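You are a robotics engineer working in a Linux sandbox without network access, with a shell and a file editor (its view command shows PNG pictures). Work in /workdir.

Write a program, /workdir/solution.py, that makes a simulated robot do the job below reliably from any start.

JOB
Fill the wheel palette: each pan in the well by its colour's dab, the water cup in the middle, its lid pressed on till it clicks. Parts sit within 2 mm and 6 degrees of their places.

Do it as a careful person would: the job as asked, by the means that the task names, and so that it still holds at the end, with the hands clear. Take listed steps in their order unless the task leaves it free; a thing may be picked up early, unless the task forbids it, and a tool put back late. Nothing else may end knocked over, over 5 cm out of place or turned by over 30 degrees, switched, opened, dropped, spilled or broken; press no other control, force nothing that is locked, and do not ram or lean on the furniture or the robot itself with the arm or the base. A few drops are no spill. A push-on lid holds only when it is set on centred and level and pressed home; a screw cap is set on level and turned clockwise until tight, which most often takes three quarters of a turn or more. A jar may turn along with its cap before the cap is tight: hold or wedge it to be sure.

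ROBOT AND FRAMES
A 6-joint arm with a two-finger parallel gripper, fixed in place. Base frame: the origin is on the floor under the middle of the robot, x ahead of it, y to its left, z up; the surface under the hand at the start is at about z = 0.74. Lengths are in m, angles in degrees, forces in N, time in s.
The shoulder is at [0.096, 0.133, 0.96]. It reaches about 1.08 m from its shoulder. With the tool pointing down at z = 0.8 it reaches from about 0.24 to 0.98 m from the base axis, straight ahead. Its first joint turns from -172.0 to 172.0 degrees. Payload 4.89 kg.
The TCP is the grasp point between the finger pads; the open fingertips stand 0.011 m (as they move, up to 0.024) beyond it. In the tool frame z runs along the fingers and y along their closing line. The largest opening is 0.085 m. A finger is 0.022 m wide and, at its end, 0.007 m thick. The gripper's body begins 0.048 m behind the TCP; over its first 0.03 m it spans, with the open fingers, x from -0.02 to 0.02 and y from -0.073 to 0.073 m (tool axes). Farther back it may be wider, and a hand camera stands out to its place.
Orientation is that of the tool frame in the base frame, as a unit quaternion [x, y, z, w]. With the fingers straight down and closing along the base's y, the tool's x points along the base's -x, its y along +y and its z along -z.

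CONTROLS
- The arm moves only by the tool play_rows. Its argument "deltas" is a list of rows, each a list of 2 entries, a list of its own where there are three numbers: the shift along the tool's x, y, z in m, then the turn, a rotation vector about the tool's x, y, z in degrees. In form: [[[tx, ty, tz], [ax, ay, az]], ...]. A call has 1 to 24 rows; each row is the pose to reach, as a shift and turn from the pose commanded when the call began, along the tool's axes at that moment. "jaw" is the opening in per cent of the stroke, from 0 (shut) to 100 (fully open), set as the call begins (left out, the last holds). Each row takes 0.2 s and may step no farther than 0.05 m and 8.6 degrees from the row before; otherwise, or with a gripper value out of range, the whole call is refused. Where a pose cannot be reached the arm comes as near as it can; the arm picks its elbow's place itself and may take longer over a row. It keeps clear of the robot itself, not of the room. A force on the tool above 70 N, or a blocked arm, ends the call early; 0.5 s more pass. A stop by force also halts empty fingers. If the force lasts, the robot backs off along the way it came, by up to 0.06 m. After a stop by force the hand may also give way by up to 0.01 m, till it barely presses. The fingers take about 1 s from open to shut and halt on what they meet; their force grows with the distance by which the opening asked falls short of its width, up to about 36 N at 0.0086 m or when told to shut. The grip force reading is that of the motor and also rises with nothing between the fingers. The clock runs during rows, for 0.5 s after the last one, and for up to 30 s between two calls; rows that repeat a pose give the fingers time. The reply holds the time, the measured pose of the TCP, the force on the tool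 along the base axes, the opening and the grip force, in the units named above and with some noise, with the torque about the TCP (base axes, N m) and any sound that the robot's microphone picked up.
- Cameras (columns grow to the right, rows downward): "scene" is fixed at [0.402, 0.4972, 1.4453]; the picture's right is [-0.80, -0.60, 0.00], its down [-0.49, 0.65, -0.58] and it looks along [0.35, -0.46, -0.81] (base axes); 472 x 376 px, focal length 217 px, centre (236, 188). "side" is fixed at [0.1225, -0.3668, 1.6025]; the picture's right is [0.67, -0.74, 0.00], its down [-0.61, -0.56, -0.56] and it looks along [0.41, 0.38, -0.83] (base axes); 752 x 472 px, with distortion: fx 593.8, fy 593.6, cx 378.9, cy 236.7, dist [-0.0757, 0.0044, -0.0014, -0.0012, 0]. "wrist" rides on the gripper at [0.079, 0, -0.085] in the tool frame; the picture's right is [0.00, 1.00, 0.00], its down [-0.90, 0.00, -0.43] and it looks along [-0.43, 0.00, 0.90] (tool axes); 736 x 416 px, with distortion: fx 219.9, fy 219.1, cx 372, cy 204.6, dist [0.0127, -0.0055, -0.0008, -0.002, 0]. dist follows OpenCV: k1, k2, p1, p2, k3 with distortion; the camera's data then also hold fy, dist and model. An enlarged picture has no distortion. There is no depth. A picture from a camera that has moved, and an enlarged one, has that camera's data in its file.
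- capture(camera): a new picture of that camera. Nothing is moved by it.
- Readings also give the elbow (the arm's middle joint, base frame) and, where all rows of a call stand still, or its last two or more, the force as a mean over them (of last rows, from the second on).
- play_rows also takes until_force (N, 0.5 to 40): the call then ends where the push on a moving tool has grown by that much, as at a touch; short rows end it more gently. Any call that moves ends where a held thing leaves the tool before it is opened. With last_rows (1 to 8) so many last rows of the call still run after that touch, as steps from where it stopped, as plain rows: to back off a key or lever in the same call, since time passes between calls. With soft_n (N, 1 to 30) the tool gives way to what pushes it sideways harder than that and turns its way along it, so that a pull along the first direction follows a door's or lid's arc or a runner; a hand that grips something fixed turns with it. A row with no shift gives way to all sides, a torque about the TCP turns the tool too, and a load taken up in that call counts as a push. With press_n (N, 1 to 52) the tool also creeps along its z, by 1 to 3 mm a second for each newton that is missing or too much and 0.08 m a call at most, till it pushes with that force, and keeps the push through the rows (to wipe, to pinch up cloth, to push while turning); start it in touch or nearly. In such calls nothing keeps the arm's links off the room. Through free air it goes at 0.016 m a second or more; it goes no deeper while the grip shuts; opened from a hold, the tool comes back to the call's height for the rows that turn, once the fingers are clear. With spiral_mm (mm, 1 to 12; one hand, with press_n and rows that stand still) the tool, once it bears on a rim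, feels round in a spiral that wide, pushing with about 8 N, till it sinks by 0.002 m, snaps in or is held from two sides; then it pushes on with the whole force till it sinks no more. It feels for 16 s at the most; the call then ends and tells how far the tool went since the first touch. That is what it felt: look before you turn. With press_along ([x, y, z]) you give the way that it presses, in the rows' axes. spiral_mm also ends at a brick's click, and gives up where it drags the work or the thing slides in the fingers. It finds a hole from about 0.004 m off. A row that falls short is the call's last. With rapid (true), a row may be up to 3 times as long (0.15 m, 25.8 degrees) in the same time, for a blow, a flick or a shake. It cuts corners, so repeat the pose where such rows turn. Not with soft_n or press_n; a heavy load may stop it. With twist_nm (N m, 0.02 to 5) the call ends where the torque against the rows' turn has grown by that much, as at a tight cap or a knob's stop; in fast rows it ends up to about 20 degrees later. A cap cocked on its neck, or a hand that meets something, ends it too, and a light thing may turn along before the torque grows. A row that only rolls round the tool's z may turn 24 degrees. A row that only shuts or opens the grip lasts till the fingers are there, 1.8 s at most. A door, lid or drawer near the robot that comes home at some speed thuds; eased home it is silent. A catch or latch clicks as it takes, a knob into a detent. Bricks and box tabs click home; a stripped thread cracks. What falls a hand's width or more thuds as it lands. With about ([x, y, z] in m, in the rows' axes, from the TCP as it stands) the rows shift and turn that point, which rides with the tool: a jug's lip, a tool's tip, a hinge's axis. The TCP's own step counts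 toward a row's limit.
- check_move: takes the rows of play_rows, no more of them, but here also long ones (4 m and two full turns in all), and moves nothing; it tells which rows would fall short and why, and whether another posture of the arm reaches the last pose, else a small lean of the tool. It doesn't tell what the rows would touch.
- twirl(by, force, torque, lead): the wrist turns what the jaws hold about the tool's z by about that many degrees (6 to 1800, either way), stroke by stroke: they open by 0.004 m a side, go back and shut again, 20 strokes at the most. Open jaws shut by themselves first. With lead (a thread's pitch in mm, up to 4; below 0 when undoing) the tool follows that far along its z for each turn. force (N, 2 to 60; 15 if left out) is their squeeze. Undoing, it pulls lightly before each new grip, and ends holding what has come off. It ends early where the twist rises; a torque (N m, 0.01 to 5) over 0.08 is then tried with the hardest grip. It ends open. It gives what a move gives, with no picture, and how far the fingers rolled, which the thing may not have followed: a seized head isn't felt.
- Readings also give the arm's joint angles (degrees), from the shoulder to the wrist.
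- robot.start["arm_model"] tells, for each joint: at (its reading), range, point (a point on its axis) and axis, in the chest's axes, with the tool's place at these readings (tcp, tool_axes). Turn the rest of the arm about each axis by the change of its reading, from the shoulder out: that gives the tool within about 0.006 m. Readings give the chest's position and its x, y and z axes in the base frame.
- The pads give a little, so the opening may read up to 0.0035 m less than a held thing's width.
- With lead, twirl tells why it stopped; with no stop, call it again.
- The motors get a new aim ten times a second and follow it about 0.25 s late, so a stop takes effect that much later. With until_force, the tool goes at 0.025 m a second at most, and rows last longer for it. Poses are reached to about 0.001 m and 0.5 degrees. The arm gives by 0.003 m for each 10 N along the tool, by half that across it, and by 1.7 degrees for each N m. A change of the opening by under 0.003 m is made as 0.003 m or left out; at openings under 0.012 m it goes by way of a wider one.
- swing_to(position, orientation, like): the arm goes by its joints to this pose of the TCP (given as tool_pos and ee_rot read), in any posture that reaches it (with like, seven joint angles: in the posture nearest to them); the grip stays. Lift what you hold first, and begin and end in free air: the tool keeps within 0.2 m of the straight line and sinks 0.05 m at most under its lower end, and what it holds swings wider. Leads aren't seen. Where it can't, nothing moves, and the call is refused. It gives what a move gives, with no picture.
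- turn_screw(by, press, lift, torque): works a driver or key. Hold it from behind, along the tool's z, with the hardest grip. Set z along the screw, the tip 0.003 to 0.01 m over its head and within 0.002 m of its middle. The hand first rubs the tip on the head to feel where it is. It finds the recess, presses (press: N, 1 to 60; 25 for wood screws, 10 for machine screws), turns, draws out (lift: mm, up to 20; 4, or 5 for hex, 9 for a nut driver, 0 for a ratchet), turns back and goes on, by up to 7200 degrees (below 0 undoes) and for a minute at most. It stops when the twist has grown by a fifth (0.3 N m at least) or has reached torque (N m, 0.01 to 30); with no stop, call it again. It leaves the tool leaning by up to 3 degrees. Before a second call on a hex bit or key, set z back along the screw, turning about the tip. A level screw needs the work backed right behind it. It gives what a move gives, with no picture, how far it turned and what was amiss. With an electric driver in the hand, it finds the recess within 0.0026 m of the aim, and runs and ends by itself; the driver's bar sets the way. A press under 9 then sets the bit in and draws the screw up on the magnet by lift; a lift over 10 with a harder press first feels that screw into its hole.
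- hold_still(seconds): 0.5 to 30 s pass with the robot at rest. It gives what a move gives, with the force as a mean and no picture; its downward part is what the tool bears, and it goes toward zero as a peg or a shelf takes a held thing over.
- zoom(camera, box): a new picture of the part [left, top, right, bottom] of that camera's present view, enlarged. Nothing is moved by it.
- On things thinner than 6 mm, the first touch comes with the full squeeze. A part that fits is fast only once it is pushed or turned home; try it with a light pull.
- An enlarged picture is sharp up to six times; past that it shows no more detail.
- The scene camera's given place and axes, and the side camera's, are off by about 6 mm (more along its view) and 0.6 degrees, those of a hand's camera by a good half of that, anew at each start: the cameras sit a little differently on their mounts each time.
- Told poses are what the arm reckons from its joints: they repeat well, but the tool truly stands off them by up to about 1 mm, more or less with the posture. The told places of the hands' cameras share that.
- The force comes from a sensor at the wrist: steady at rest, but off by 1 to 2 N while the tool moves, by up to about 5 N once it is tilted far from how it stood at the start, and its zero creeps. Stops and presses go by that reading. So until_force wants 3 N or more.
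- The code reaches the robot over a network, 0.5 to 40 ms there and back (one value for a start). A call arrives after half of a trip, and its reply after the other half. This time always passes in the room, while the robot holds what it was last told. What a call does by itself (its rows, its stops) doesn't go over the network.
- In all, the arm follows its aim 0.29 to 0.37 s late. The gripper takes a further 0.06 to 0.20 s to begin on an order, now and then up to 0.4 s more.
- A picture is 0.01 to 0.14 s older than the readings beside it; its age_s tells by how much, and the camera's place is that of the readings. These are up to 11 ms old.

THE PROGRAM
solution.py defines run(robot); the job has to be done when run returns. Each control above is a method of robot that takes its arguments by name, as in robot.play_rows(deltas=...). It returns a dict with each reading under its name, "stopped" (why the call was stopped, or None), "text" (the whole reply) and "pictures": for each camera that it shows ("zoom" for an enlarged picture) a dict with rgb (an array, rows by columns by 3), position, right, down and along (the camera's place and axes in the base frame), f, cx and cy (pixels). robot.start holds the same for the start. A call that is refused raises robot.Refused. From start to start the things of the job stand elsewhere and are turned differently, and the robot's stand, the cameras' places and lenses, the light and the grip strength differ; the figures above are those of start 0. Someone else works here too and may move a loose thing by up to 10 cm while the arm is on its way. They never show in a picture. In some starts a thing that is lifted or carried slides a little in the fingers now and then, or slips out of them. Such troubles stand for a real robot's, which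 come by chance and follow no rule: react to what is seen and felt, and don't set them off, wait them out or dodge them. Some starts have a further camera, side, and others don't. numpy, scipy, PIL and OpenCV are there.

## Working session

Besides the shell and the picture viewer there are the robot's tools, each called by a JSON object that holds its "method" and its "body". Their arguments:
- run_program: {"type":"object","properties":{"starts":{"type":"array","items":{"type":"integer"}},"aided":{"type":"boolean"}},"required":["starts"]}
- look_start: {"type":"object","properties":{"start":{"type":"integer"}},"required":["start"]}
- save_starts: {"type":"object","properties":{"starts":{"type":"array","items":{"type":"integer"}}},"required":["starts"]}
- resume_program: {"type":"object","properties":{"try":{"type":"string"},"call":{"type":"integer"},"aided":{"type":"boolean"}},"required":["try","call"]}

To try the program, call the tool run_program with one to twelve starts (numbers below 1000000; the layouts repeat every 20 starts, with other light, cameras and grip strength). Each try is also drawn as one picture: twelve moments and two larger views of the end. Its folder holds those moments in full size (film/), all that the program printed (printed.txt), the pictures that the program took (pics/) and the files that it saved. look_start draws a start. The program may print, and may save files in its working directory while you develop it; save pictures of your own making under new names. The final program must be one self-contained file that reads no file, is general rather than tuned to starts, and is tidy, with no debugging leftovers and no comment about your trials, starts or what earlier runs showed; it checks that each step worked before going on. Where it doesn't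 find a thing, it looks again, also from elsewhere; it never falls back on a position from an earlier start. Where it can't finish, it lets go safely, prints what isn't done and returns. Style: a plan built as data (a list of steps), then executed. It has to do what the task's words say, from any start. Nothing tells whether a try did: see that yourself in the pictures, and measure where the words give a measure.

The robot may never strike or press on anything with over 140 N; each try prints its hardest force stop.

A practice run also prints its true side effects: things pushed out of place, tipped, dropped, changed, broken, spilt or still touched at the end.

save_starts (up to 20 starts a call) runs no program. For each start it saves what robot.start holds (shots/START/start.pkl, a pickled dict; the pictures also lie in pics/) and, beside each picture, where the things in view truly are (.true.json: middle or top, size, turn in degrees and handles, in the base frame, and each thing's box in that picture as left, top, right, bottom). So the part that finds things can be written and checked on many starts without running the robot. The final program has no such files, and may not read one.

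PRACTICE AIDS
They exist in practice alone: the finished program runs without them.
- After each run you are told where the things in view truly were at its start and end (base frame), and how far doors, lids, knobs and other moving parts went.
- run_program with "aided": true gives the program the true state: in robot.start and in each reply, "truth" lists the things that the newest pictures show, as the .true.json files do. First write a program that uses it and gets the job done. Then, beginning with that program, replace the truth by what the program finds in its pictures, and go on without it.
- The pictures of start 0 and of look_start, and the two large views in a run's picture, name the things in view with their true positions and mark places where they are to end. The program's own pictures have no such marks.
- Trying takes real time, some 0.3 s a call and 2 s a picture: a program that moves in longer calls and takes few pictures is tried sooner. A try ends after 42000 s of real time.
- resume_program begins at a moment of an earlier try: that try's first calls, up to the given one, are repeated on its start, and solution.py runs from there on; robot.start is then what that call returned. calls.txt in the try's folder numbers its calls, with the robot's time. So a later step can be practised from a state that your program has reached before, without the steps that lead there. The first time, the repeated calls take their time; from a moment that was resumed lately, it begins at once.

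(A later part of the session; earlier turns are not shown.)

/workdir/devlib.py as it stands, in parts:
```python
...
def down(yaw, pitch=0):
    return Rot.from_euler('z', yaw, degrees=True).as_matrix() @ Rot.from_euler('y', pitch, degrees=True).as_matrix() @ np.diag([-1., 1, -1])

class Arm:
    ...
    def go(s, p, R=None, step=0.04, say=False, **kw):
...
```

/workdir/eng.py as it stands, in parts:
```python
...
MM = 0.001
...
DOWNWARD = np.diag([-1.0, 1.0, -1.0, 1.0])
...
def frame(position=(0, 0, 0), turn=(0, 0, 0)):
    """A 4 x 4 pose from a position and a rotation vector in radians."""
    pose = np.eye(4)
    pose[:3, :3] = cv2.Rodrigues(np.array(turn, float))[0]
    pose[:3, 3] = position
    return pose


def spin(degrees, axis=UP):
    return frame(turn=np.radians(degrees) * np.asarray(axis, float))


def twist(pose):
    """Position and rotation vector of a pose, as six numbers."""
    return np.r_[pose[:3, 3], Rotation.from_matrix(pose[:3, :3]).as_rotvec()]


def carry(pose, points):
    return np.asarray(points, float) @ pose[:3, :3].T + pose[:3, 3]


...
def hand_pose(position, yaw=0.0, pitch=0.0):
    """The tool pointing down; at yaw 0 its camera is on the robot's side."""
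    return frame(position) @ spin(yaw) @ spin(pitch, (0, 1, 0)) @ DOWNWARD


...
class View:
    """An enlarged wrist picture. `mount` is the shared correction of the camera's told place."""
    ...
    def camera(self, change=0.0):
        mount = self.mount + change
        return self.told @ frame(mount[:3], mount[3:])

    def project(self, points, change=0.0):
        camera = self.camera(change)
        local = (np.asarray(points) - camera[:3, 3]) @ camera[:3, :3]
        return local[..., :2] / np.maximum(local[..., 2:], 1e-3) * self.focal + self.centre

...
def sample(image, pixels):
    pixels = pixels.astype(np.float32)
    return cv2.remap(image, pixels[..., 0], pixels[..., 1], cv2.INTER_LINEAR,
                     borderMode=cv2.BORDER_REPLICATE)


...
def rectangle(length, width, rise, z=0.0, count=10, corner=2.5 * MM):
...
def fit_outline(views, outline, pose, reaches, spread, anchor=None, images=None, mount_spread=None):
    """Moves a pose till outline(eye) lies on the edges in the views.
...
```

{"method": "run_program", "body": {"starts": [0], "aided": true}}

```text
start 0: the program ran to its end; ended at 101 s after 91 calls; force stops 0; side effects: none; picture: runs/006_start0/film.png
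truly, at the start (base frame, m): red watercolour pan middle [0.443, 0.013, 0.746], turned -48.0 degrees; orange watercolour pan middle [0.52, -0.291, 0.752], turned 119.0 degrees; yellow watercolour pan middle [0.58, 0.315, 0.754], turned 45.0 degrees; green watercolour pan middle [0.55, -0.123, 0.754], turned -178.0 degrees; teal watercolour pan middle [0.594, 0.231, 0.754], turned 8.0 degrees; blue watercolour pan middle [0.492, 0.282, 0.754], turned 126.0 degrees; purple watercolour pan middle [0.491, -0.146, 0.754], turned -33.0 degrees; pink watercolour pan middle [0.524, 0.231, 0.754], turned 2.0 degrees; brown watercolour pan middle [0.594, 0.171, 0.754], turned -1.0 degrees; water cup middle [0.641, -0.125, 0.768], turned -108.0 degrees; cup lid middle [0.637, -0.288, 0.753], turned 93.0 degrees; wheel palette middle [0.589, 0.026, 0.754], turned -90.0 degrees; palette project board middle [0.594, 0.026, 0.744], turned -90.0 degrees; palette leaflet middle [0.854, -0.042, 0.873], turned -91.0 degrees
truly, at the end (base frame, m): red watercolour pan middle [0.443, 0.013, 0.746], turned -48.0 degrees; orange watercolour pan middle [0.52, -0.291, 0.752], turned 119.0 degrees; yellow watercolour pan middle [0.58, 0.315, 0.754], turned 45.0 degrees; green watercolour pan middle [0.55, -0.123, 0.754], turned -178.0 degrees; teal watercolour pan middle [0.594, 0.231, 0.754], turned 8.0 degrees; blue watercolour pan middle [0.492, 0.282, 0.754], turned 126.0 degrees; purple watercolour pan middle [0.491, -0.146, 0.754], turned -33.0 degrees; pink watercolour pan middle [0.524, 0.231, 0.754], turned 2.0 degrees; brown watercolour pan middle [0.594, 0.171, 0.754], turned -1.0 degrees; water cup middle [0.641, -0.125, 0.768], turned -108.0 degrees; cup lid middle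 [0.637, -0.288, 0.753], turned 93.0 degrees; wheel palette middle [0.589, 0.026, 0.754], turned -90.0 degrees; palette project board middle [0.594, 0.026, 0.744], turned -90.0 degrees; palette leaflet middle [0.854, -0.042, 0.873], turned -91.0 degrees
-0.11 -0.11 -0.11 -0.11 -0.11 -0.11 -0.11 -0.11 -0.11 -0.11 -0.11 -0.11 -0.11 -0.11]]
axis 1
[[ 0.1   0.1   0.1   0.1   0.1  -0.3  -0.3   0.4   0.4   0.4  -0.3  -0.3   0.2   0.2   0.2   0.2 ]
 [ 0.5   0.5   0.5   0.5   0.5   1.6   1.5   2.1   2.    2.1   1.4   1.5   0.7   0.7   0.7   0.7 ]
 [ 0.3   0.3   0.3   0.3   0.3   0.3   0.3   0.6   0.6   0.6   0.7   0.6   0.4   0.4   0.4   0.4 ]
 [-0.11 -0.11 -0.11 -0.11 -0.11 -0.11 -0.11 -0.11 -0.11 -0.11 -0.11 -0.11 -0.11 -0.11 -0.11 -0.11]
 [ 0.11  0.11  0.11  0.11  0.11  0.11  0.11  0.11  0.11  0.11  0.11  0.11  0.11  0.11  0.11  0.11]
 [-0.11 -0.11 -0.11 -0.11 -0.11 -0.11 -0.11 -0.11 -0.11 -0.11 -0.11 -0.11 -0.11 -0.11 -0.11 -0.11]]
axis 2
[[ 0.2   0.2   0.2   0.3   0.2   0.2   0.2   0.2   0.2   0.2   0.2   0.2   0.2   0.1   0.1   0.1 ]
 [ 0.7   0.7   0.7   0.7   0.7   0.7   0.7   0.7   0.7   0.7   0.7   0.7   0.7   0.8   0.8   0.8 ]
 [ 0.4   0.4   0.4   1.7   1.6   1.7   1.7   1.6   1.6   1.6   1.6   1.6   1.6   0.3   0.4   0.3 ]
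 [-0.11 -0.11 -0.11 -0.11 -0.11 -0.11 -0.11 -0.11 -0.11 -0.11 -0.11 -0.11 -0.11 -0.11 -0.11 -0.11]
 [ 0.11  0.11  0.11  0.11  0.11  0.11  0.11  0.11  0.11  0.11  0.11  0.11  0.11  0.11  0.11  0.11]
 [-0.11 -0.11 -0.11 -0.11 -0.11 -0.11 -0.11 -0.11 -0.11 -0.11 -0.11 -0.11 -0.11 -0.11 -0.11 -0.11]]
hold
[[ 0.1   0.1   0.1   0.1   0.1   0.1 ]
 [ 0.8   0.8   0.8   0.8   0.8   0.8 ]
 [ 0.4   0.4   0.4   0.4   0.4   0.4 ]
 [-0.11 -0.11 -0.11 -0.11 -0.11 -0.11]
 [ 0.11  0.11  0.11  0.11  0.11  0.11]
 [-0.11 -0.11 -0.11 -0.11 -0.11 -0.11]]
reapproach
[[ 0.3   0.1  -0.4   0.    0.2   0.2 ]
 [ 0.8   0.8   0.    0.1   0.3   0.3 ]
 [ 0.8   0.9   0.5   0.6   0.7   0.2 ]
 [-0.11 -0.11 -0.11 -0.11 -0.11 -0.11]
 [ 0.11  0.11  0.11  0.11  0.11  0.11]
 [-0.11 -0.11 -0.11 -0.11 -0.11 -0.11]]
reapproach, slow
[[-0.1   0.1   0.2   0.3   0.3   0.3 ]
 [ 0.1   0.3   0.5   0.3   0.2   0.4 ]
 [ 0.2   0.2   0.3  -0.2   0.9   0.7 ]
 [-0.11 -0.11 -0.11 -0.11 -0.11 -0.11]
 [ 0.11  0.11  0.11  0.11  0.11  0.11]
 [-0.11 -0.11 -0.11 -0.11 -0.11 -0.11]]
descend in 1mm calls
[[ 0.1   0.2   0.1   0.2   0.4   0.3   0.3   0.3   0.3   0.2   0.2   0.2 ]
 [ 0.3   0.3   0.3   0.3   0.4   0.5   0.5   0.6   0.6   0.3   0.6   0.4 ]
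 [ 0.6   0.7   0.6   0.3   0.3   0.5   0.3   0.5   0.3   0.6   0.4   0.2 ]
 [-0.11 -0.11 -0.11 -0.11 -0.11 -0.11 -0.11 -0.11 -0.11 -0.11 -0.11 -0.11]
 [ 0.11  0.11  0.11  0.11  0.11  0.11  0.11  0.11  0.11  0.11  0.11  0.11]
 [-0.11 -0.11 -0.11 -0.11 -0.11 -0.11 -0.11 -0.11 -0.11 -0.11 -0.11 -0.11]]
```

```bash
cd /workdir; head -24 runs/006_start0/printed.txt
```

```text
axis 0
[[ 0.2   0.2   0.2   0.8   0.8   1.7   1.7   1.7   1.7   1.7   1.7   1.7   0.9   0.9   0.1   0.1 ]
 [ 0.6   0.6   0.6  -0.1  -0.1   0.6   0.6   0.6   0.6   0.6   0.6   0.6  -0.2  -0.2   0.6   0.5 ]
 [ 0.6   0.6   0.6   0.4   0.4   0.4   0.4   0.4   0.4   0.4   0.4   0.4   0.6   0.5   0.3   0.3 ]
 [-0.11 -0.11 -0.11 -0.11 -0.11 -0.11 -0.11 -0.11 -0.11 -0.11 -0.11 -0.11 -0.11 -0.11 -0.11 -0.11]
 [ 0.11  0.11  0.11  0.11  0.11  0.11  0.11  0.11  0.11  0.11  0.11  0.11  0.11  0.11  0.11  0.11]
 [-0.11 -0.11 -0.11 -0.11 -0.11 -0.11 -0.11 -0.11 -0.11 -0.11 -0.11 -0.11 -0.11 -0.11 -0.11 -0.11]]
axis 1
[[ 0.1   0.1   0.1   0.1   0.1  -0.3  -0.3   0.4   0.4   0.4  -0.3  -0.3   0.2   0.2   0.2   0.2 ]
 [ 0.5   0.5   0.5   0.5   0.5   1.6   1.5   2.1   2.    2.1   1.4   1.5   0.7   0.7   0.7   0.7 ]
 [ 0.3   0.3   0.3   0.3   0.3   0.3   0.3   0.6   0.6   0.6   0.7   0.6   0.4   0.4   0.4   0.4 ]
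 [-0.11 -0.11 -0.11 -0.11 -0.11 -0.11 -0.11 -0.11 -0.11 -0.11 -0.11 -0.11 -0.11 -0.11 -0.11 -0.11]
 [ 0.11  0.11  0.11  0.11  0.11  0.11  0.11  0.11  0.11  0.11  0.11  0.11  0.11  0.11  0.11  0.11]
 [-0.11 -0.11 -0.11 -0.11 -0.11 -0.11 -0.11 -0.11 -0.11 -0.11 -0.11 -0.11 -0.11 -0.11 -0.11 -0.11]]
axis 2
[[ 0.2   0.2   0.2   0.3   0.2   0.2   0.2   0.2   0.2   0.2   0.2   0.2   0.2   0.1   0.1   0.1 ]
 [ 0.7   0.7   0.7   0.7   0.7   0.7   0.7   0.7   0.7   0.7   0.7   0.7   0.7   0.8   0.8   0.8 ]
 [ 0.4   0.4   0.4   1.7   1.6   1.7   1.7   1.6   1.6   1.6   1.6   1.6   1.6   0.3   0.4   0.3 ]
 [-0.11 -0.11 -0.11 -0.11 -0.11 -0.11 -0.11 -0.11 -0.11 -0.11 -0.11 -0.11 -0.11 -0.11 -0.11 -0.11]
 [ 0.11  0.11  0.11  0.11  0.11  0.11  0.11  0.11  0.11  0.11  0.11  0.11  0.11  0.11  0.11  0.11]
 [-0.11 -0.11 -0.11 -0.11 -0.11 -0.11 -0.11 -0.11 -0.11 -0.11 -0.11 -0.11 -0.11 -0.11 -0.11 -0.11]]
hold
[[ 0.1   0.1   0.1   0.1   0.1   0.1 ]
 [ 0.8   0.8   0.8   0.8   0.8   0.8 ]
```

```bash
cd /workdir; cat > fit3.py <<'EOF'
from eng import *
import pickle
np.set_printoptions(suppress=True,linewidth=200,precision=2)
L=pickle.load(open('runs/005_start0/log.pkl','rb')); mount=np.load('cal0.npy')[:6]
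K=np.r_[1e3,1e3,1e3,57.3,57.3,57.3]
def held(e):
    o=rectangle(.031,.02,-1); return np.vstack([rectangle(.029,.018,1),o[o[:,3]!=0]])
for n in ['browngrip','brownhover','brownlow','brownin','tealgrip','tealhover','teallow','tealin']:
    r=L[n]; v=View(r['pictures']['zoom'],mount); M=frame(r['tool_pos'],Rotation.from_quat(r['ee_rot']).as_rotvec())@DOWNWARD
    A=M@frame([0,0,-.0172])
    for o,S in ((held,np.r_[[3*MM]*3,.1,.1,.1]),(lambda e:rectangle(.029,.018,1),np.r_[[3*MM]*3,.1,.1,.1]),(held,np.r_[3*MM,3*MM,1e-6,1e-4,1e-4,.1])):
        T,q=fit_outline([v],o,A,np.array([1.5,.8,.5,.4])*MM,S)
        print(n.ljust(10),twist(inv(M)@T)*K,round(q,2),end=' | ')
    print(T[:3,3]*1000)
EOF
python3 fit3.py
cat eng.py devlib.py > solution.py; cat >> solution.py <<'EOF'
def run(robot):
    a = Arm(robot)
    a.go([.64, .06, .86], down(0))
    out = []
    def rec(tag, r):
        out.append((tag, a.p.copy(), r['tool_pos'], r['ee_rot'], r['elbow'], r['joint angles']))
    rng = np.random.default_rng(0)
    for ax in range(3):
        for s in [1] * 24:
            d = np.zeros(3); d[ax] = s * .0002
            rec(f'ax{ax}', a.go(a.p + d))
    P = a.p.copy()
    for size in (.002, .005):
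        for i in range(12):
            u = rng.normal(size=3); u *= size / np.linalg.norm(u)
            a.go(P + u); rec(f'back{size}', a.go(P))
    for i in range(12):
        a.go(P + [.002, .002, .002]); rec('same', a.go(P))
    pickle.dump(out, open('log.pkl', 'wb'))
EOF
```

```text
browngrip  [  1.5    0.19 -20.02   0.38  -2.97  -0.22] 0.95 | browngrip  [  1.54   0.18 -20.01   0.52  -3.39  -0.18] 0.94 | browngrip  [ -0.29   0.46 -17.2    0.    -0.     0.01] 0.74 | [593.45 171.23 760.  ]
brownhover [  2.28   0.31 -20.35  -0.06  -2.61  -0.4 ] 0.84 | brownhover [  2.34   0.31 -20.37  -0.25  -3.02  -0.41] 0.97 | brownhover [  0.18   0.64 -17.2   -0.    -0.    -0.44] 0.64 | [635.33  66.51 808.  ]
brownlow   [  2.2    0.36 -20.26   0.23  -2.88  -0.11] 0.84 | brownlow   [  2.26   0.36 -20.23  -0.26  -3.48  -0.22] 0.97 | brownlow   [  0.18   0.7  -17.2   -0.    -0.    -0.34] 0.61 | [634.7   66.12 777.1 ]
brownin    [  2.49   0.31 -20.37   0.45  -2.66  -0.24] 0.84 | brownin    [  2.56   0.32 -20.38   0.11  -3.21  -0.22] 0.97 | brownin    [  0.37   0.68 -17.2   -0.    -0.    -0.43] 0.66 | [635.06  66.12 768.3 ]
tealgrip   [  3.77   0.37 -19.63   0.01   0.46  -0.23] 0.84 | tealgrip   [  3.82   0.38 -19.65  -0.46   0.01  -0.22] 0.97 | tealgrip   [  1.52   0.64 -17.2    0.    -0.    -0.14] 0.58 | [594.18 231.09 759.4 ]
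tealhover  [  3.2    0.36 -21.1   -0.25  -2.83  -0.23] 0.84 | tealhover  [  3.18   0.36 -21.11  -0.29  -2.97  -0.22] 0.97 | tealhover  [  0.61   0.78 -17.2   -0.     0.    -0.26] 0.66 | [530.3    5.78 808.7 ]
teallow    [  2.82   0.19 -21.08   0.31  -2.82  -0.05] 0.84 | teallow    [  2.82   0.19 -21.09   0.27  -2.87  -0.05] 0.97 | teallow    [  0.26   0.62 -17.2   -0.     0.    -0.18] 0.66 | [529.6    6.59 779.39]
tealin     [  2.73   0.32 -20.66   0.57  -2.94  -0.04] 0.84 | tealin     [  2.71   0.32 -20.66   0.6   -3.05  -0.03] 0.97 | tealin     [  0.42   0.71 -17.2    0.    -0.    -0.26] 0.68 | [529.96   3.65 768.7 ]
```

{"method": "run_program", "body": {"starts": [0], "aided": true}}

```text
start 0: the program ran to its end; ended at 149 s after 145 calls; force stops 0; side effects: none; picture: runs/007_start0/film.png
truly, at the start (base frame, m): red watercolour pan middle [0.443, 0.013, 0.746], turned -48.0 degrees; orange watercolour pan middle [0.52, -0.291, 0.752], turned 119.0 degrees; yellow watercolour pan middle [0.58, 0.315, 0.754], turned 45.0 degrees; green watercolour pan middle [0.55, -0.123, 0.754], turned -178.0 degrees; teal watercolour pan middle [0.594, 0.231, 0.754], turned 8.0 degrees; blue watercolour pan middle [0.492, 0.282, 0.754], turned 126.0 degrees; purple watercolour pan middle [0.491, -0.146, 0.754], turned -33.0 degrees; pink watercolour pan middle [0.524, 0.231, 0.754], turned 2.0 degrees; brown watercolour pan middle [0.594, 0.171, 0.754], turned -1.0 degrees; water cup middle [0.641, -0.125, 0.768], turned -108.0 degrees; cup lid middle [0.637, -0.288, 0.753], turned 93.0 degrees; wheel palette middle [0.589, 0.026, 0.754], turned -90.0 degrees; palette project board middle [0.594, 0.026, 0.744], turned -90.0 degrees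; palette leaflet middle [0.854, -0.042, 0.873], turned -91.0 degrees
truly, at the end (base frame, m): red watercolour pan middle [0.443, 0.013, 0.746], turned -48.0 degrees; orange watercolour pan middle [0.52, -0.291, 0.752], turned 119.0 degrees; yellow watercolour pan middle [0.58, 0.315, 0.754], turned 45.0 degrees; green watercolour pan middle [0.55, -0.123, 0.754], turned -178.0 degrees; teal watercolour pan middle [0.594, 0.231, 0.754], turned 8.0 degrees; blue watercolour pan middle [0.492, 0.282, 0.754], turned 126.0 degrees; purple watercolour pan middle [0.491, -0.146, 0.754], turned -33.0 degrees; pink watercolour pan middle [0.524, 0.231, 0.754], turned 2.0 degrees; brown watercolour pan middle [0.594, 0.171, 0.754], turned -1.0 degrees; water cup middle [0.641, -0.125, 0.768], turned -108.0 degrees; cup lid middle [0.637, -0.288, 0.753], turned 93.0 degrees; wheel palette middle [0.589, 0.026, 0.754], turned -90.0 degrees; palette project board middle [0.594, 0.026, 0.744], turned -90.0 degrees; palette leaflet middle [0.854, -0.042, 0.873], turned -91.0 degrees
```

```bash
cd /workdir; python3 -c "
import pickle,numpy as np
np.set_printoptions(suppress=True,linewidth=220,precision=1)
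o=pickle.load(open('runs/007_start0/log.pkl','rb'))
for tag in dict.fromkeys(x[0] for x in o):
    r=[x for x in o if x[0]==tag]; print(tag)
    print(((np.array([x[2] for x in r])-(r[0][1] if tag[:2]!='ax' else o[0][1]))*1000).T)
    if tag[:2]=='ax': print(((np.array([x[4] for x in r])-o[0][4])*1000).T[[1,2]])
    print({tuple(x[3]) for x in r})
"
```

```text
ax0
[[ 0.   0.   0.   0.6  0.6  1.5  1.5  1.5  1.5  1.5  1.5  2.9  2.9  2.9  2.9  2.9  2.9  3.5  3.5  4.1  4.1  4.1  4.1  4.1]
 [ 0.6  0.6  0.6 -0.1 -0.1  0.6  0.6  0.6  0.6  0.6  0.6  0.   0.   0.   0.   0.   0.   0.9  0.9  0.   0.1  0.1  0.1  0.1]
 [ 0.6  0.6  0.6  0.4  0.4  0.4  0.4  0.4  0.4  0.4  0.4  0.5  0.6  0.6  0.6  0.6  0.6  0.4  0.5  0.5  0.6  0.6  0.6  0.6]]
[[ 0.   0.   0.  -0.2 -0.2  0.1  0.1  0.1  0.1  0.1  0.1  0.2  0.2  0.2  0.2  0.2  0.2  0.1  0.1  0.1  0.1  0.1  0.1  0.1]
 [ 0.   0.   0.  -1.  -1.  -0.9 -0.9 -0.9 -0.9 -0.9 -0.9 -1.  -1.  -1.  -1.  -1.  -1.  -1.9 -1.9 -1.9 -1.9 -1.9 -1.9 -1.9]]
{(0.001, 1.0, -0.001, -0.001)}
ax1
[[5.  5.  5.  5.  4.2 4.2 4.3 4.2 5.2 5.2 5.2 4.6 4.6 4.6 4.6 4.6 4.7 4.7 4.7 4.7 4.7 4.7 4.7 4.7]
 [0.7 0.7 0.7 0.7 1.4 1.4 1.4 1.4 2.4 2.3 2.3 2.9 2.8 2.8 2.8 2.8 4.3 4.3 4.3 4.3 4.3 4.3 4.3 4.3]
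 [0.3 0.4 0.4 0.4 0.6 0.5 0.5 0.5 0.4 0.4 0.4 0.5 0.5 0.5 0.5 0.5 0.3 0.3 0.3 0.3 0.3 0.3 0.3 0.3]]
[[ 0.   0.   0.   0.  -0.1 -0.1 -0.1 -0.1  0.1  0.1  0.1  0.1  0.1  0.1  0.1  0.1  0.9  0.9  0.9  0.9  0.9  0.9  0.9  0.9]
 [-1.8 -1.8 -1.8 -1.8 -2.  -2.  -2.  -2.  -2.1 -2.1 -2.1 -2.1 -1.9 -1.9 -1.9 -1.9 -2.  -2.  -2.  -2.  -2.  -2.  -2.  -2. ]]
{(0.001, 1.0, -0.001, -0.001)}
ax2
[[4.7 4.7 4.1 4.1 4.1 4.1 4.1 4.1 4.1 4.1 4.1 4.1 4.1 4.  4.  4.  4.  4.  4.1 4.1 4.1 4.1 4.1 4.1]
 [4.3 4.3 5.1 5.1 5.1 5.1 5.1 5.1 5.1 5.1 5.1 5.1 5.1 5.1 5.1 5.1 5.1 5.1 5.1 5.1 5.1 5.1 5.1 5.2]
 [0.3 0.3 1.4 1.4 1.4 1.4 1.4 1.4 2.5 2.5 2.5 2.5 2.5 3.5 3.5 3.5 3.5 3.5 4.6 4.5 4.6 4.6 4.6 5.5]]
[[ 0.9  0.9  0.8  0.8  0.8  0.8  0.8  0.8  1.1  1.1  1.1  1.1  1.1  1.1  1.1  1.1  1.1  1.1  0.9  0.9  0.9  0.9  0.9  0.9]
 [-2.  -2.  -1.9 -1.9 -1.9 -1.9 -1.9 -1.9 -0.9 -0.9 -0.9 -0.9 -0.9 -0.9 -0.9 -0.9 -0.9 -0.9 -1.  -1.  -1.  -1.  -1.  -0.9]]
{(0.001, 1.0, -0.001, -0.001)}
back0.002
[[-0.4 -0.4 -0.2 -0.4  0.1  0.  -0.1 -0.1 -0.1 -0.2 -0.3 -0.2]
 [ 0.4  0.2  0.1  0.2  0.3  0.2  0.5  0.3  0.4  0.5  0.6  0.5]
 [ 0.9  0.8  0.   0.1  0.  -0.2  0.1  0.   0.   0.1  0.1  0. ]]
{(0.001, 1.0, -0.001, -0.001)}
back0.005
[[ 0.4  0.1  0.1  0.2  0.   0.  -0.4 -0.2 -0.1  0.1 -0.1  0.3]
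 [ 0.1 -0.   0.1  0.2  0.2 -0.   0.3  0.3  0.5  0.2  0.3  0.3]
 [ 0.2  0.2  0.3  0.5  0.3  0.2  0.1  0.4  0.4  0.5  0.6  0.4]]
{(0.001, 1.0, -0.001, -0.001)}
same
[[ 0.6  0.4  0.4  0.3  0.2 -0.1  0.2  0.1 -0.2 -0.2  0.   0.1]
 [ 0.3  0.3  0.6  0.3  0.3  0.2  0.5 -0.   0.4  0.3  0.3  0.6]
 [ 0.7  0.4  0.7  0.2  0.4  0.2  0.4  0.3  0.5  0.4  0.5  0.4]]
{(0.001, 1.0, -0.001, -0.001)}
```

```bash
cd /workdir; cat > fit3.py <<'EOF'
from eng import *
import pickle
np.set_printoptions(suppress=True,linewidth=200,precision=2)
L=pickle.load(open('runs/005_start0/log.pkl','rb')); mount=np.load('cal0.npy')[:6]
ims=[]
for n in ['brownpre','brownin','tealin']:
    r=L[n]; v=View(r['pictures']['zoom'],mount); M=frame(r['tool_pos'],Rotation.from_quat(r['ee_rot']).as_rotvec())@DOWNWARD
    A=M@frame([0.0002,0.0005,-.0172]) if 'pre' not in n else frame([.59332,.17061,.76],[0,0,-.0242])
    gx,gy=np.meshgrid(np.arange(-18,18,.04)*MM,np.arange(-12,12,.04)*MM,indexing='ij')
    im=sample(v.rgb,v.project(carry(A,np.stack([gx,gy,0*gx],-1))))
    im=(255*(im/255)**.6).astype(np.uint8)
    for y in (-10,-9,9,10): im[::6,int((y+12)/.04)]=(255,0,0)
    for x in (-15.5,-14.5,14.5,15.5): im[int((x+18)/.04),::6]=(255,0,0)
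    ims.append(im)
cv2.imwrite('v/a.png',np.hstack(ims)[...,::-1])
EOF
python3 fit3.py
```

```text
(no output)
```

View /workdir/v/a.png

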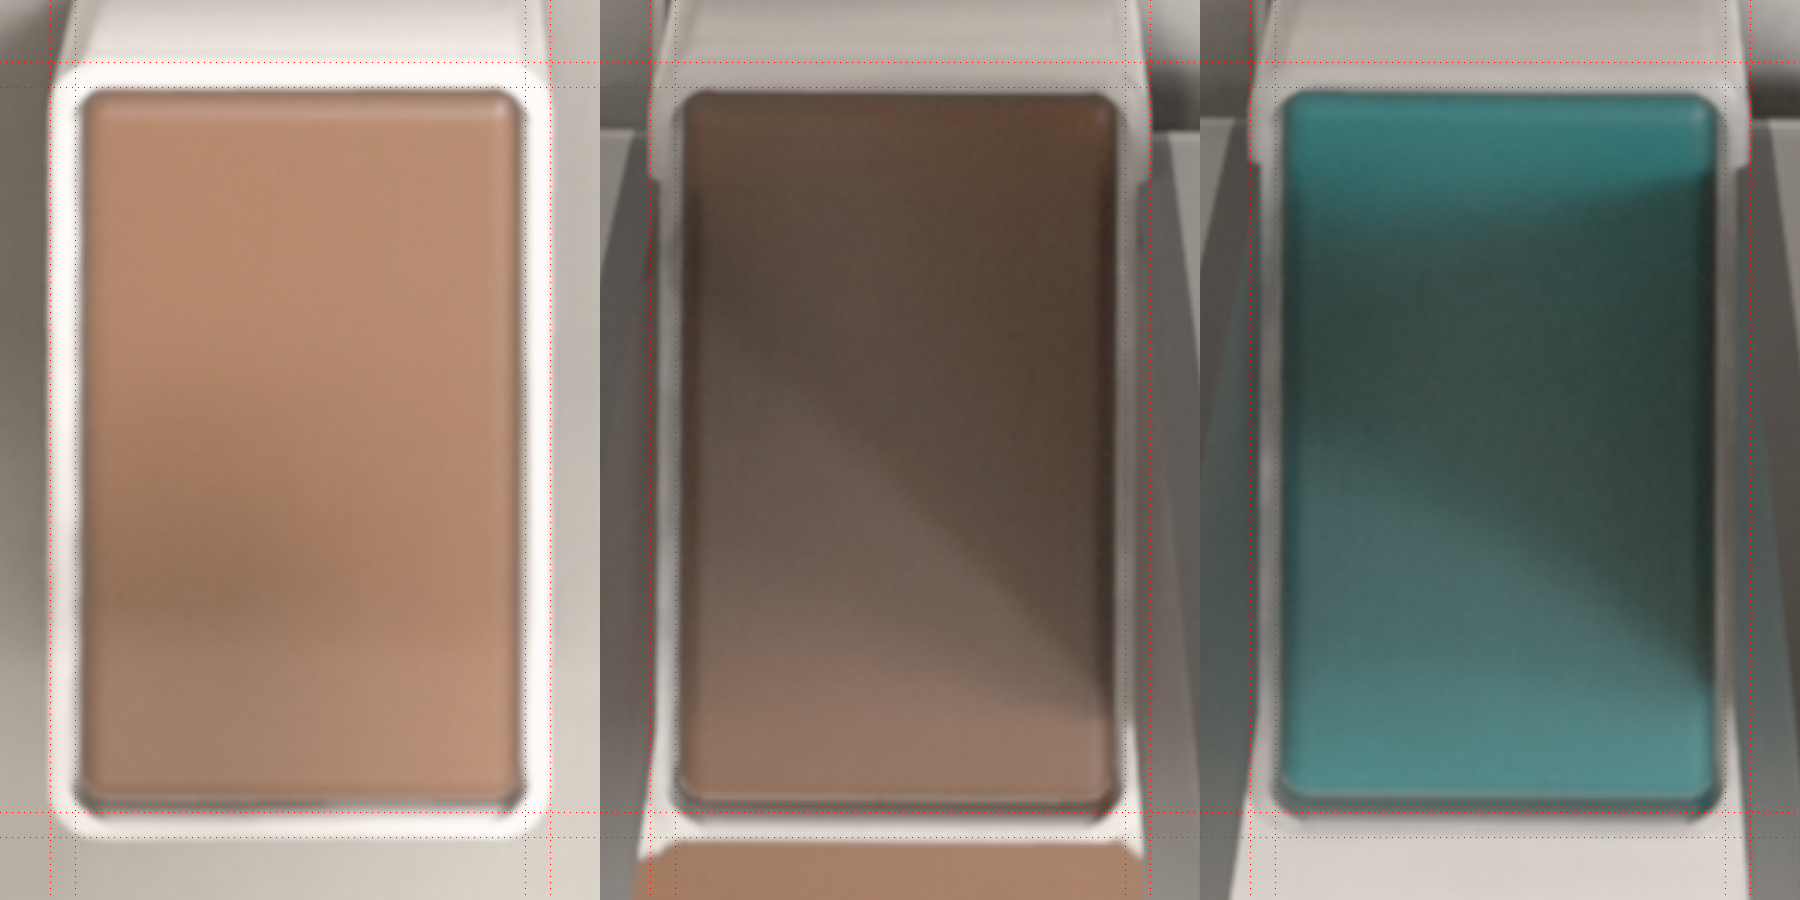

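```bash
cd /workdir; cat > src/00_head.py <<'EOF'
"""Fills the wheel palette: nine pans by their dabs, the water cup in the middle, its lid on.

Everything is found with the wrist camera, which is first calibrated on the palette itself.
A pose is a 4 x 4 matrix in the base frame; a thing's origin is the middle of its top.
"""
from dataclasses import dataclass
from itertools import product

import cv2
import numpy as np
from numpy.linalg import inv, norm
from scipy.ndimage import gaussian_filter1d
from scipy.optimize import least_squares, linear_sum_assignment
from scipy.spatial.transform import Rotation

MM = 0.001
DEG = np.pi / 180
UP = np.array([0.0, 0.0, 1.0])
DOWNWARD = np.diag([-1.0, 1.0, -1.0, 1.0])

TABLE_Z = 0.74
BOARD_SIZE = (240 * MM, 620 * MM, 8 * MM)
PALETTE_RADIUS, PALETTE_HEIGHT = 97 * MM, 12 * MM
WELL_SIZE, WELL_DEPTH = (31.7 * MM, 20.7 * MM), 4 * MM
WELL_CIRCLE, DAB_CIRCLE, MIDDLE_WELL_RADIUS = 62 * MM, 88 * MM, 22.5 * MM

PAINTS = {"red": (175, 40, 40), "orange": (215, 105, 35), "yellow": (225, 185, 45),
          "green": (60, 140, 60), "teal": (45, 145, 150), "blue": (65, 90, 175),
          "purple": (120, 75, 160), "pink": (225, 140, 175), "brown": (125, 80, 55)}


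class Setback(Exception):
    """An attempt didn't work; the step may be tried again."""


EOF
cat > src/20_view.py <<'EOF'
# ---------------------------------------------------------------- pictures and outline fitting

class View:
    """An enlarged wrist picture; `mount` corrects the camera's told place."""

    def __init__(self, picture, mount):
        self.rgb = np.asarray(picture["rgb"], np.float32)
        self.white = self.rgb.min(axis=2)
        axes = np.column_stack([picture["right"], picture["down"], picture["along"]])
        self.told = frame(picture["position"], Rotation.from_matrix(axes).as_rotvec())
        self.camera = self.told @ mount
        self.focal = picture["f"]
        self.centre = np.array([picture["cx"], picture["cy"]]) - 0.5
        self.size = np.array(self.rgb.shape[1::-1])

    def project(self, points):
        local = (np.asarray(points) - self.camera[:3, 3]) @ self.camera[:3, :3]
        return local[..., :2] / np.maximum(local[..., 2:], 1e-3) * self.focal + self.centre

    def shows(self, pixels, margin=3):
        return np.all((pixels > margin) & (pixels < self.size - 1 - margin), axis=-1)

    def on_plane(self, pixels, z):
        flat = (np.asarray(pixels, float) - self.centre) / self.focal
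        rays = np.concatenate([flat, np.ones_like(flat[..., :1])], axis=-1) @ self.camera[:3, :3].T
        return self.camera[:3, 3] + rays * (z - self.camera[2, 3]) / np.minimum(rays[..., 2:], -0.3)

    def pixels_per_metre(self, point):
        return self.focal / max(0.02, (point - self.camera[:3, 3]) @ self.camera[:3, 2])

    def colours(self, points):
        return sample(self.rgb, self.project(points)[None])[0]


class Plan:
    """A view redrawn as from straight above, for things at height z, one millimetre to the pixel."""

    def __init__(self, view, z):
        corners = view.on_plane(np.array([[0, 0], [1, 0], [0, 1], [1, 1]]) * view.size, z)
        self.origin = np.r_[corners[:, :2].min(axis=0), z]
        shape = ((corners[:, :2].max(axis=0) - self.origin[:2]) / MM).astype(int)
        pixels = view.project(self.place(np.stack(np.indices(shape), axis=-1)))
        blur = 0.5 * MM * view.pixels_per_metre(view.on_plane(view.size / 2, z))
        self.rgb = sample(cv2.GaussianBlur(view.rgb, (0, 0), blur), pixels)
        self.shown = view.shows(pixels, 1)

    def place(self, cells):
        cells = np.asarray(cells, float)
        return self.origin + MM * np.concatenate([cells, np.zeros_like(cells[..., :1])], axis=-1)

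    def discs(self, inner, outer, step, least):
        """Places, best first, where the log brightness steps by `step` between two radii all round."""
        image = np.log(np.where(self.shown, self.rgb.min(axis=2) + 8, np.nan)).astype(np.float32)
        pad = int(outer / MM) + 2
        padded = np.pad(image, pad, constant_values=np.nan)
        votes = np.zeros_like(image)
        for angle in np.arange(32) * np.pi / 16:
            rings = []
            for radius in (inner, outer):
                row, column = pad + np.round(radius / MM * np.array([np.cos(angle), np.sin(angle)])).astype(int)
                rings.append(padded[row:row + image.shape[0], column:column + image.shape[1]])
            votes += np.nan_to_num(np.clip((rings[1] - rings[0]) / step, -1, 1)) / 32
        votes = cv2.GaussianBlur(votes, (0, 0), 0.4 * (outer - inner) / MM / 2)
        found = []
        while votes.max() > least and len(found) < 4:
            cell = np.unravel_index(votes.argmax(), votes.shape)
            found.append((self.place(cell), float(votes[cell])))
            cv2.circle(votes, (int(cell[1]), int(cell[0])), int(outer / MM), 0, -1)
        return found


def sample(image, pixels):
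    pixels = pixels.astype(np.float32)
    return cv2.remap(image, pixels[..., 0], pixels[..., 1], cv2.INTER_LINEAR,
                     borderMode=cv2.BORDER_REPLICATE)


def circle(radius, rise, z=0.0, count=60):
    """Outline rows: a point, its outward normal, and +1 or -1 for brighter or darker outside."""
    angle = np.arange(count) * 2 * np.pi / count
    outward = np.column_stack([np.cos(angle), np.sin(angle), np.zeros(count)])
    return np.column_stack([outward * radius + z * UP, outward, np.full(count, rise)])


def rectangle(length, width, rise, count=9, corner=2.5 * MM):
    rows = []
    for side in (1, -1):
        for x in np.linspace(corner - length / 2, length / 2 - corner, count):
            rows.append([x, side * width / 2, 0, 0, side, 0, rise])
        for y in np.linspace(corner - width / 2, width / 2 - corner, count * 2 // 3):
            rows.append([side * length / 2, y, 0, side, 0, 0, rise])
    return np.array(rows)


def moved(rows, pose):
    return np.column_stack([carry(pose, rows[:, :3]), rows[:, 3:6] @ pose[:3, :3].T, rows[:, 6]])


def facing(rows, eye):
    """Cosine between each outline point's normal and its way to the eye."""
    way = eye - rows[:, :3]
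    return (way * rows[:, 3:6]).sum(axis=1) / norm(way, axis=1)


def find_edges(view, image, rows, pose, reach):
    """Looks for the strongest brightness step across each outline point, within reach."""
    points = carry(pose, rows[:, :3])
    outward = rows[:, 3:6] @ pose[:3, :3].T
    pixels = view.project(points)
    along = view.project(points + 1e-4 * np.cross(outward, pose[:3, 2])) - pixels
    along /= norm(along, axis=1, keepdims=True) + 1e-12
    across = along[:, ::-1] * [-1, 1]
    across *= np.sign((across * (view.project(points + 1e-4 * outward) - pixels)).sum(axis=1))[:, None]
    span = np.ceil(max(2.0, reach * view.pixels_per_metre(pose[:3, 3]))) + 2
    offsets = np.arange(-span, span + 0.1, 0.5)
    line = pixels[:, None] + across[:, None] * offsets[None, :, None]
    profile = np.mean([sample(image, line + k * along[:, None]) for k in range(-2, 3)], axis=0)
    slope = 2 * rows[:, 6:] * gaussian_filter1d(profile, 1.5, axis=1, order=1)
    best = slope[:, 4:-4].argmax(axis=1) + 4
    before, peak, after = (slope[np.arange(len(rows)), best + k] for k in (-1, 0, 1))
    fraction = 0.25 * (before - after) / np.minimum(before - 2 * peak + after, -1e-9)
    edges = pixels + across * (offsets[best] + np.clip(fraction, -0.5, 0.5))[:, None]
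    shown = view.shows(pixels)
    found = shown & (peak > 1.5) & (peak >= before) & (peak >= after)
    return rows[found, :3], edges[found], across[found], int(shown.sum())


def fit_outline(views, outline, pose, reaches, spread, images=None):
    """Moves a pose till outline(eye) lies on the views' edges, searching `reaches` mm in turn.

    `spread` tells how far it may stray: mm along and degrees about its own axes.
    Returns the pose and the share of the outline that lies on edges.
    """
    images = images or [view.white for view in views]
    prior = 1 / (np.array(spread) * [MM, MM, MM, DEG, DEG, DEG]) ** 2
    scale = np.mean([view.pixels_per_metre(pose[:3, 3]) for view in views])
    state = np.zeros(6)

    def posed(values):
        return pose @ frame(values[:3], values[3:])

    def misfit(values, edges):
        return np.concatenate([((view.project(carry(posed(values), points)) - pixels) * across).sum(axis=1)
                               for view, (points, pixels, across, _) in zip(views, edges)])

    for reach in np.array(reaches) * MM:
        now = posed(state)
        edges = [find_edges(view, image, outline(carry(inv(now), view.camera[:3, 3])), now, reach)
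                 for view, image in zip(views, images)]
        if sum(len(edge[0]) for edge in edges) < 8:
            return now, 0.0
        for soft in np.maximum(0.5, reach * scale * np.array([0.6, 0.35, 0.2, 0.12])):
            error = misfit(state, edges)
            slopes = np.column_stack([(misfit(state + 1e-6 * unit, edges) - error) / 1e-6 for unit in np.eye(6)])
            weight = 20 * len(views) / len(error) / (soft ** 2 + error ** 2)
            state = state - np.linalg.solve(slopes.T @ (slopes * weight[:, None]) + np.diag(prior),
                                            slopes.T @ (weight * error) + prior * state)
    close = np.abs(misfit(state, edges)) < max(1.0, 0.25 * MM * scale)
    return posed(state), close.sum() / sum(edge[3] for edge in edges)


EOF
cat > src/40_arm.py <<'EOF'
# ---------------------------------------------------------------- the arm and its camera

STROKE = 85 * MM
CAMERA_ON_TOOL = frame((0.079, 0, -0.085)) @ spin(-25.5, (0, 1, 0)) @ spin(90)
ROWS_PER_CALL = 24


def fingertip(opening):
    """How far the fingertips stand beyond the TCP at an opening."""
    return MM * np.interp(opening / MM, [0, 18, 30, 42, 51, 62, 74, 85], [23.7, 23.9, 23.2, 21.8, 20.4, 18.2, 14.8, 10.6])


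class Arm:
    """Moves in base-frame poses, and keeps track of the commanded pose that rows start from."""

    def __init__(self, robot):
        self.robot = robot
        self.lens = robot.start["pictures"]["wrist"]
        self.mount = np.eye(4)
        self.heard = ""
        self.read(robot.start)
        self.aim = self.pose

    def read(self, reply):
        self.pose = frame(reply["tool_pos"], Rotation.from_quat(reply["ee_rot"]).as_rotvec())
        self.opening = reply["grip_width"]
        self.force = np.array(reply["wrist_force"])
        self.stopped = reply["stopped"]
        self.heard += str(reply.get("heard", ""))

    def rows(self, poses):
        steps = [twist(inv(self.aim) @ pose) for pose in poses]
        return [[step[:3].tolist(), np.degrees(step[3:]).tolist()] for step in steps]

    def move(self, *goals, step=35 * MM, opening=None, **options):
        """Goes through the goals in straight lines. Returns False if something ended the move."""
        poses, start = [], self.aim
        for goal in goals:
            way = twist(inv(start) @ goal)
            count = int(max(1, np.ceil(norm(way[:3]) / step), np.ceil(norm(way[3:]) / (8 * DEG))))
            poses += [start @ frame(way[:3] * k / count, way[3:] * k / count) for k in range(1, count + 1)]
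            start = goal
        poses.append(start)
        if opening is not None:
            options["jaw"] = float(np.clip(100 * opening / STROKE, 0, 100))
        for first in range(0, len(poses), ROWS_PER_CALL):
            part = poses[first:first + ROWS_PER_CALL]
            self.read(self.robot.play_rows(deltas=self.rows(part), **options))
            if self.stopped or norm(self.pose[:3, 3] - part[-1][:3, 3]) > 6 * MM:
                self.aim = self.pose
                return False
            drift = 0.4 * twist(inv(part[-1]) @ self.pose)
            self.aim = part[-1] @ frame(drift[:3], drift[3:])
        return True

    def set_jaws(self, opening):
        self.read(self.robot.play_rows(deltas=self.rows([self.aim] * 4),
                                       jaw=float(np.clip(100 * opening / STROKE, 0, 100))))

    def travel(self, goal, height, **options):
        """Rises to a height, crosses, and comes down on the goal."""
        height = max(height, goal[2, 3])
        here, above = self.aim.copy(), goal.copy()
        here[2, 3], above[2, 3] = max(height, here[2, 3]), height
        goals = [pose for pose, end in ((here, self.aim), (above, goal)) if pose[2, 3] > end[2, 3] + MM]
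        return self.move(*goals, goal, **options)

    def reaches(self, goal):
        reply = self.robot.check_move(deltas=self.rows([goal]))
        return reply

    def look(self, point, magnify):
        """An enlarged wrist picture with a point in its middle."""
        local = carry(inv(self.pose @ CAMERA_ON_TOOL @ self.mount), point)
        middle = np.array([self.lens["cx"], self.lens["cy"]]) + self.lens["f"] * local[:2] / local[2]
        return self.zoom(middle, magnify)

    def look_ahead(self):
        """The widest enlarged picture that stays clear of the open fingers."""
        return self.zoom((self.lens["cx"], 0), 1.8)

    def zoom(self, middle, magnify):
        size = np.array(np.shape(self.lens["rgb"])[1::-1])
        half = size / 2 / magnify
        middle = np.clip(middle, half, size - half)
        reply = self.robot.zoom(camera="wrist", box=np.r_[middle - half, middle + half].tolist())
        return View(reply["pictures"]["zoom"], self.mount)


EOF
cat src/00* src/10* src/20* src/40* > eng.py; cp eng.py solution.py; cat >> solution.py <<'EOF'
def run(robot):
    import pickle
    a = Arm(robot); log = {}; T = {}
    zoom = robot.zoom
    class R:
        def __getattr__(s, n): return getattr(robot, n)
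        def zoom(s, **k):
            r = zoom(**k); s.last = r
            for t in r['truth']: T[t['name']] = t
            return r
    a.robot = R()
    def keep(n): log[n] = dict(pic=a.robot.last['pictures']['zoom'], truth=dict(T), tool=a.pose)
    for t in robot.start['truth']: T[t['name']] = t
    a.travel(hand_pose((.64, .02, 1.05)), 1.05); a.look_ahead(); keep('over')
    if 'wheel palette' not in T: a.travel(hand_pose((.75, .02, 1.05)), 1.05); a.look_ahead()
    c = np.array(T['wheel palette']['centre']); c[2] = .76
    for i, (yaw, pitch, dy) in enumerate([(0, 0, 0), (75, 0, 0), (0, -20, .05), (-75, 0, 0), (0, 15, -.05)]):
        a.travel(hand_pose(c, yaw, pitch) @ frame((-.02, dy, -.12)), 0.86); a.look(c, 1.7); keep(f'cal{i}')
    for i, dy in enumerate((.21, -.21)):
        a.travel(hand_pose((c[0] - .026, c[1] + dy, 1.05)), 1.05); a.look_ahead(); keep(f'survey{i}')
    names = sorted([n for n in T if 'pan' in n or 'cup' in n], key=lambda n: T[n]['centre'][1])
    for k, n in enumerate(names):
        p = np.array(T[n]['centre']); p[2] += T[n]['size'][2] / 2
        for i, yaw in enumerate((-40, 40) if k % 2 else (40, -40)):
            a.travel(hand_pose((p[0], p[1], max(.825, p[2] + .05)), yaw) @ frame((-.01, 0, 0)), 0.83); a.look(p, 3); keep(f'{n}/{i}')
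    print(a.reaches(hand_pose((.7, 0, .85))))
    print(a.reaches(hand_pose((.97, .3, .85))))
    pickle.dump(log, open('log.pkl', 'wb'))
EOF
```

```text
(no output)
```

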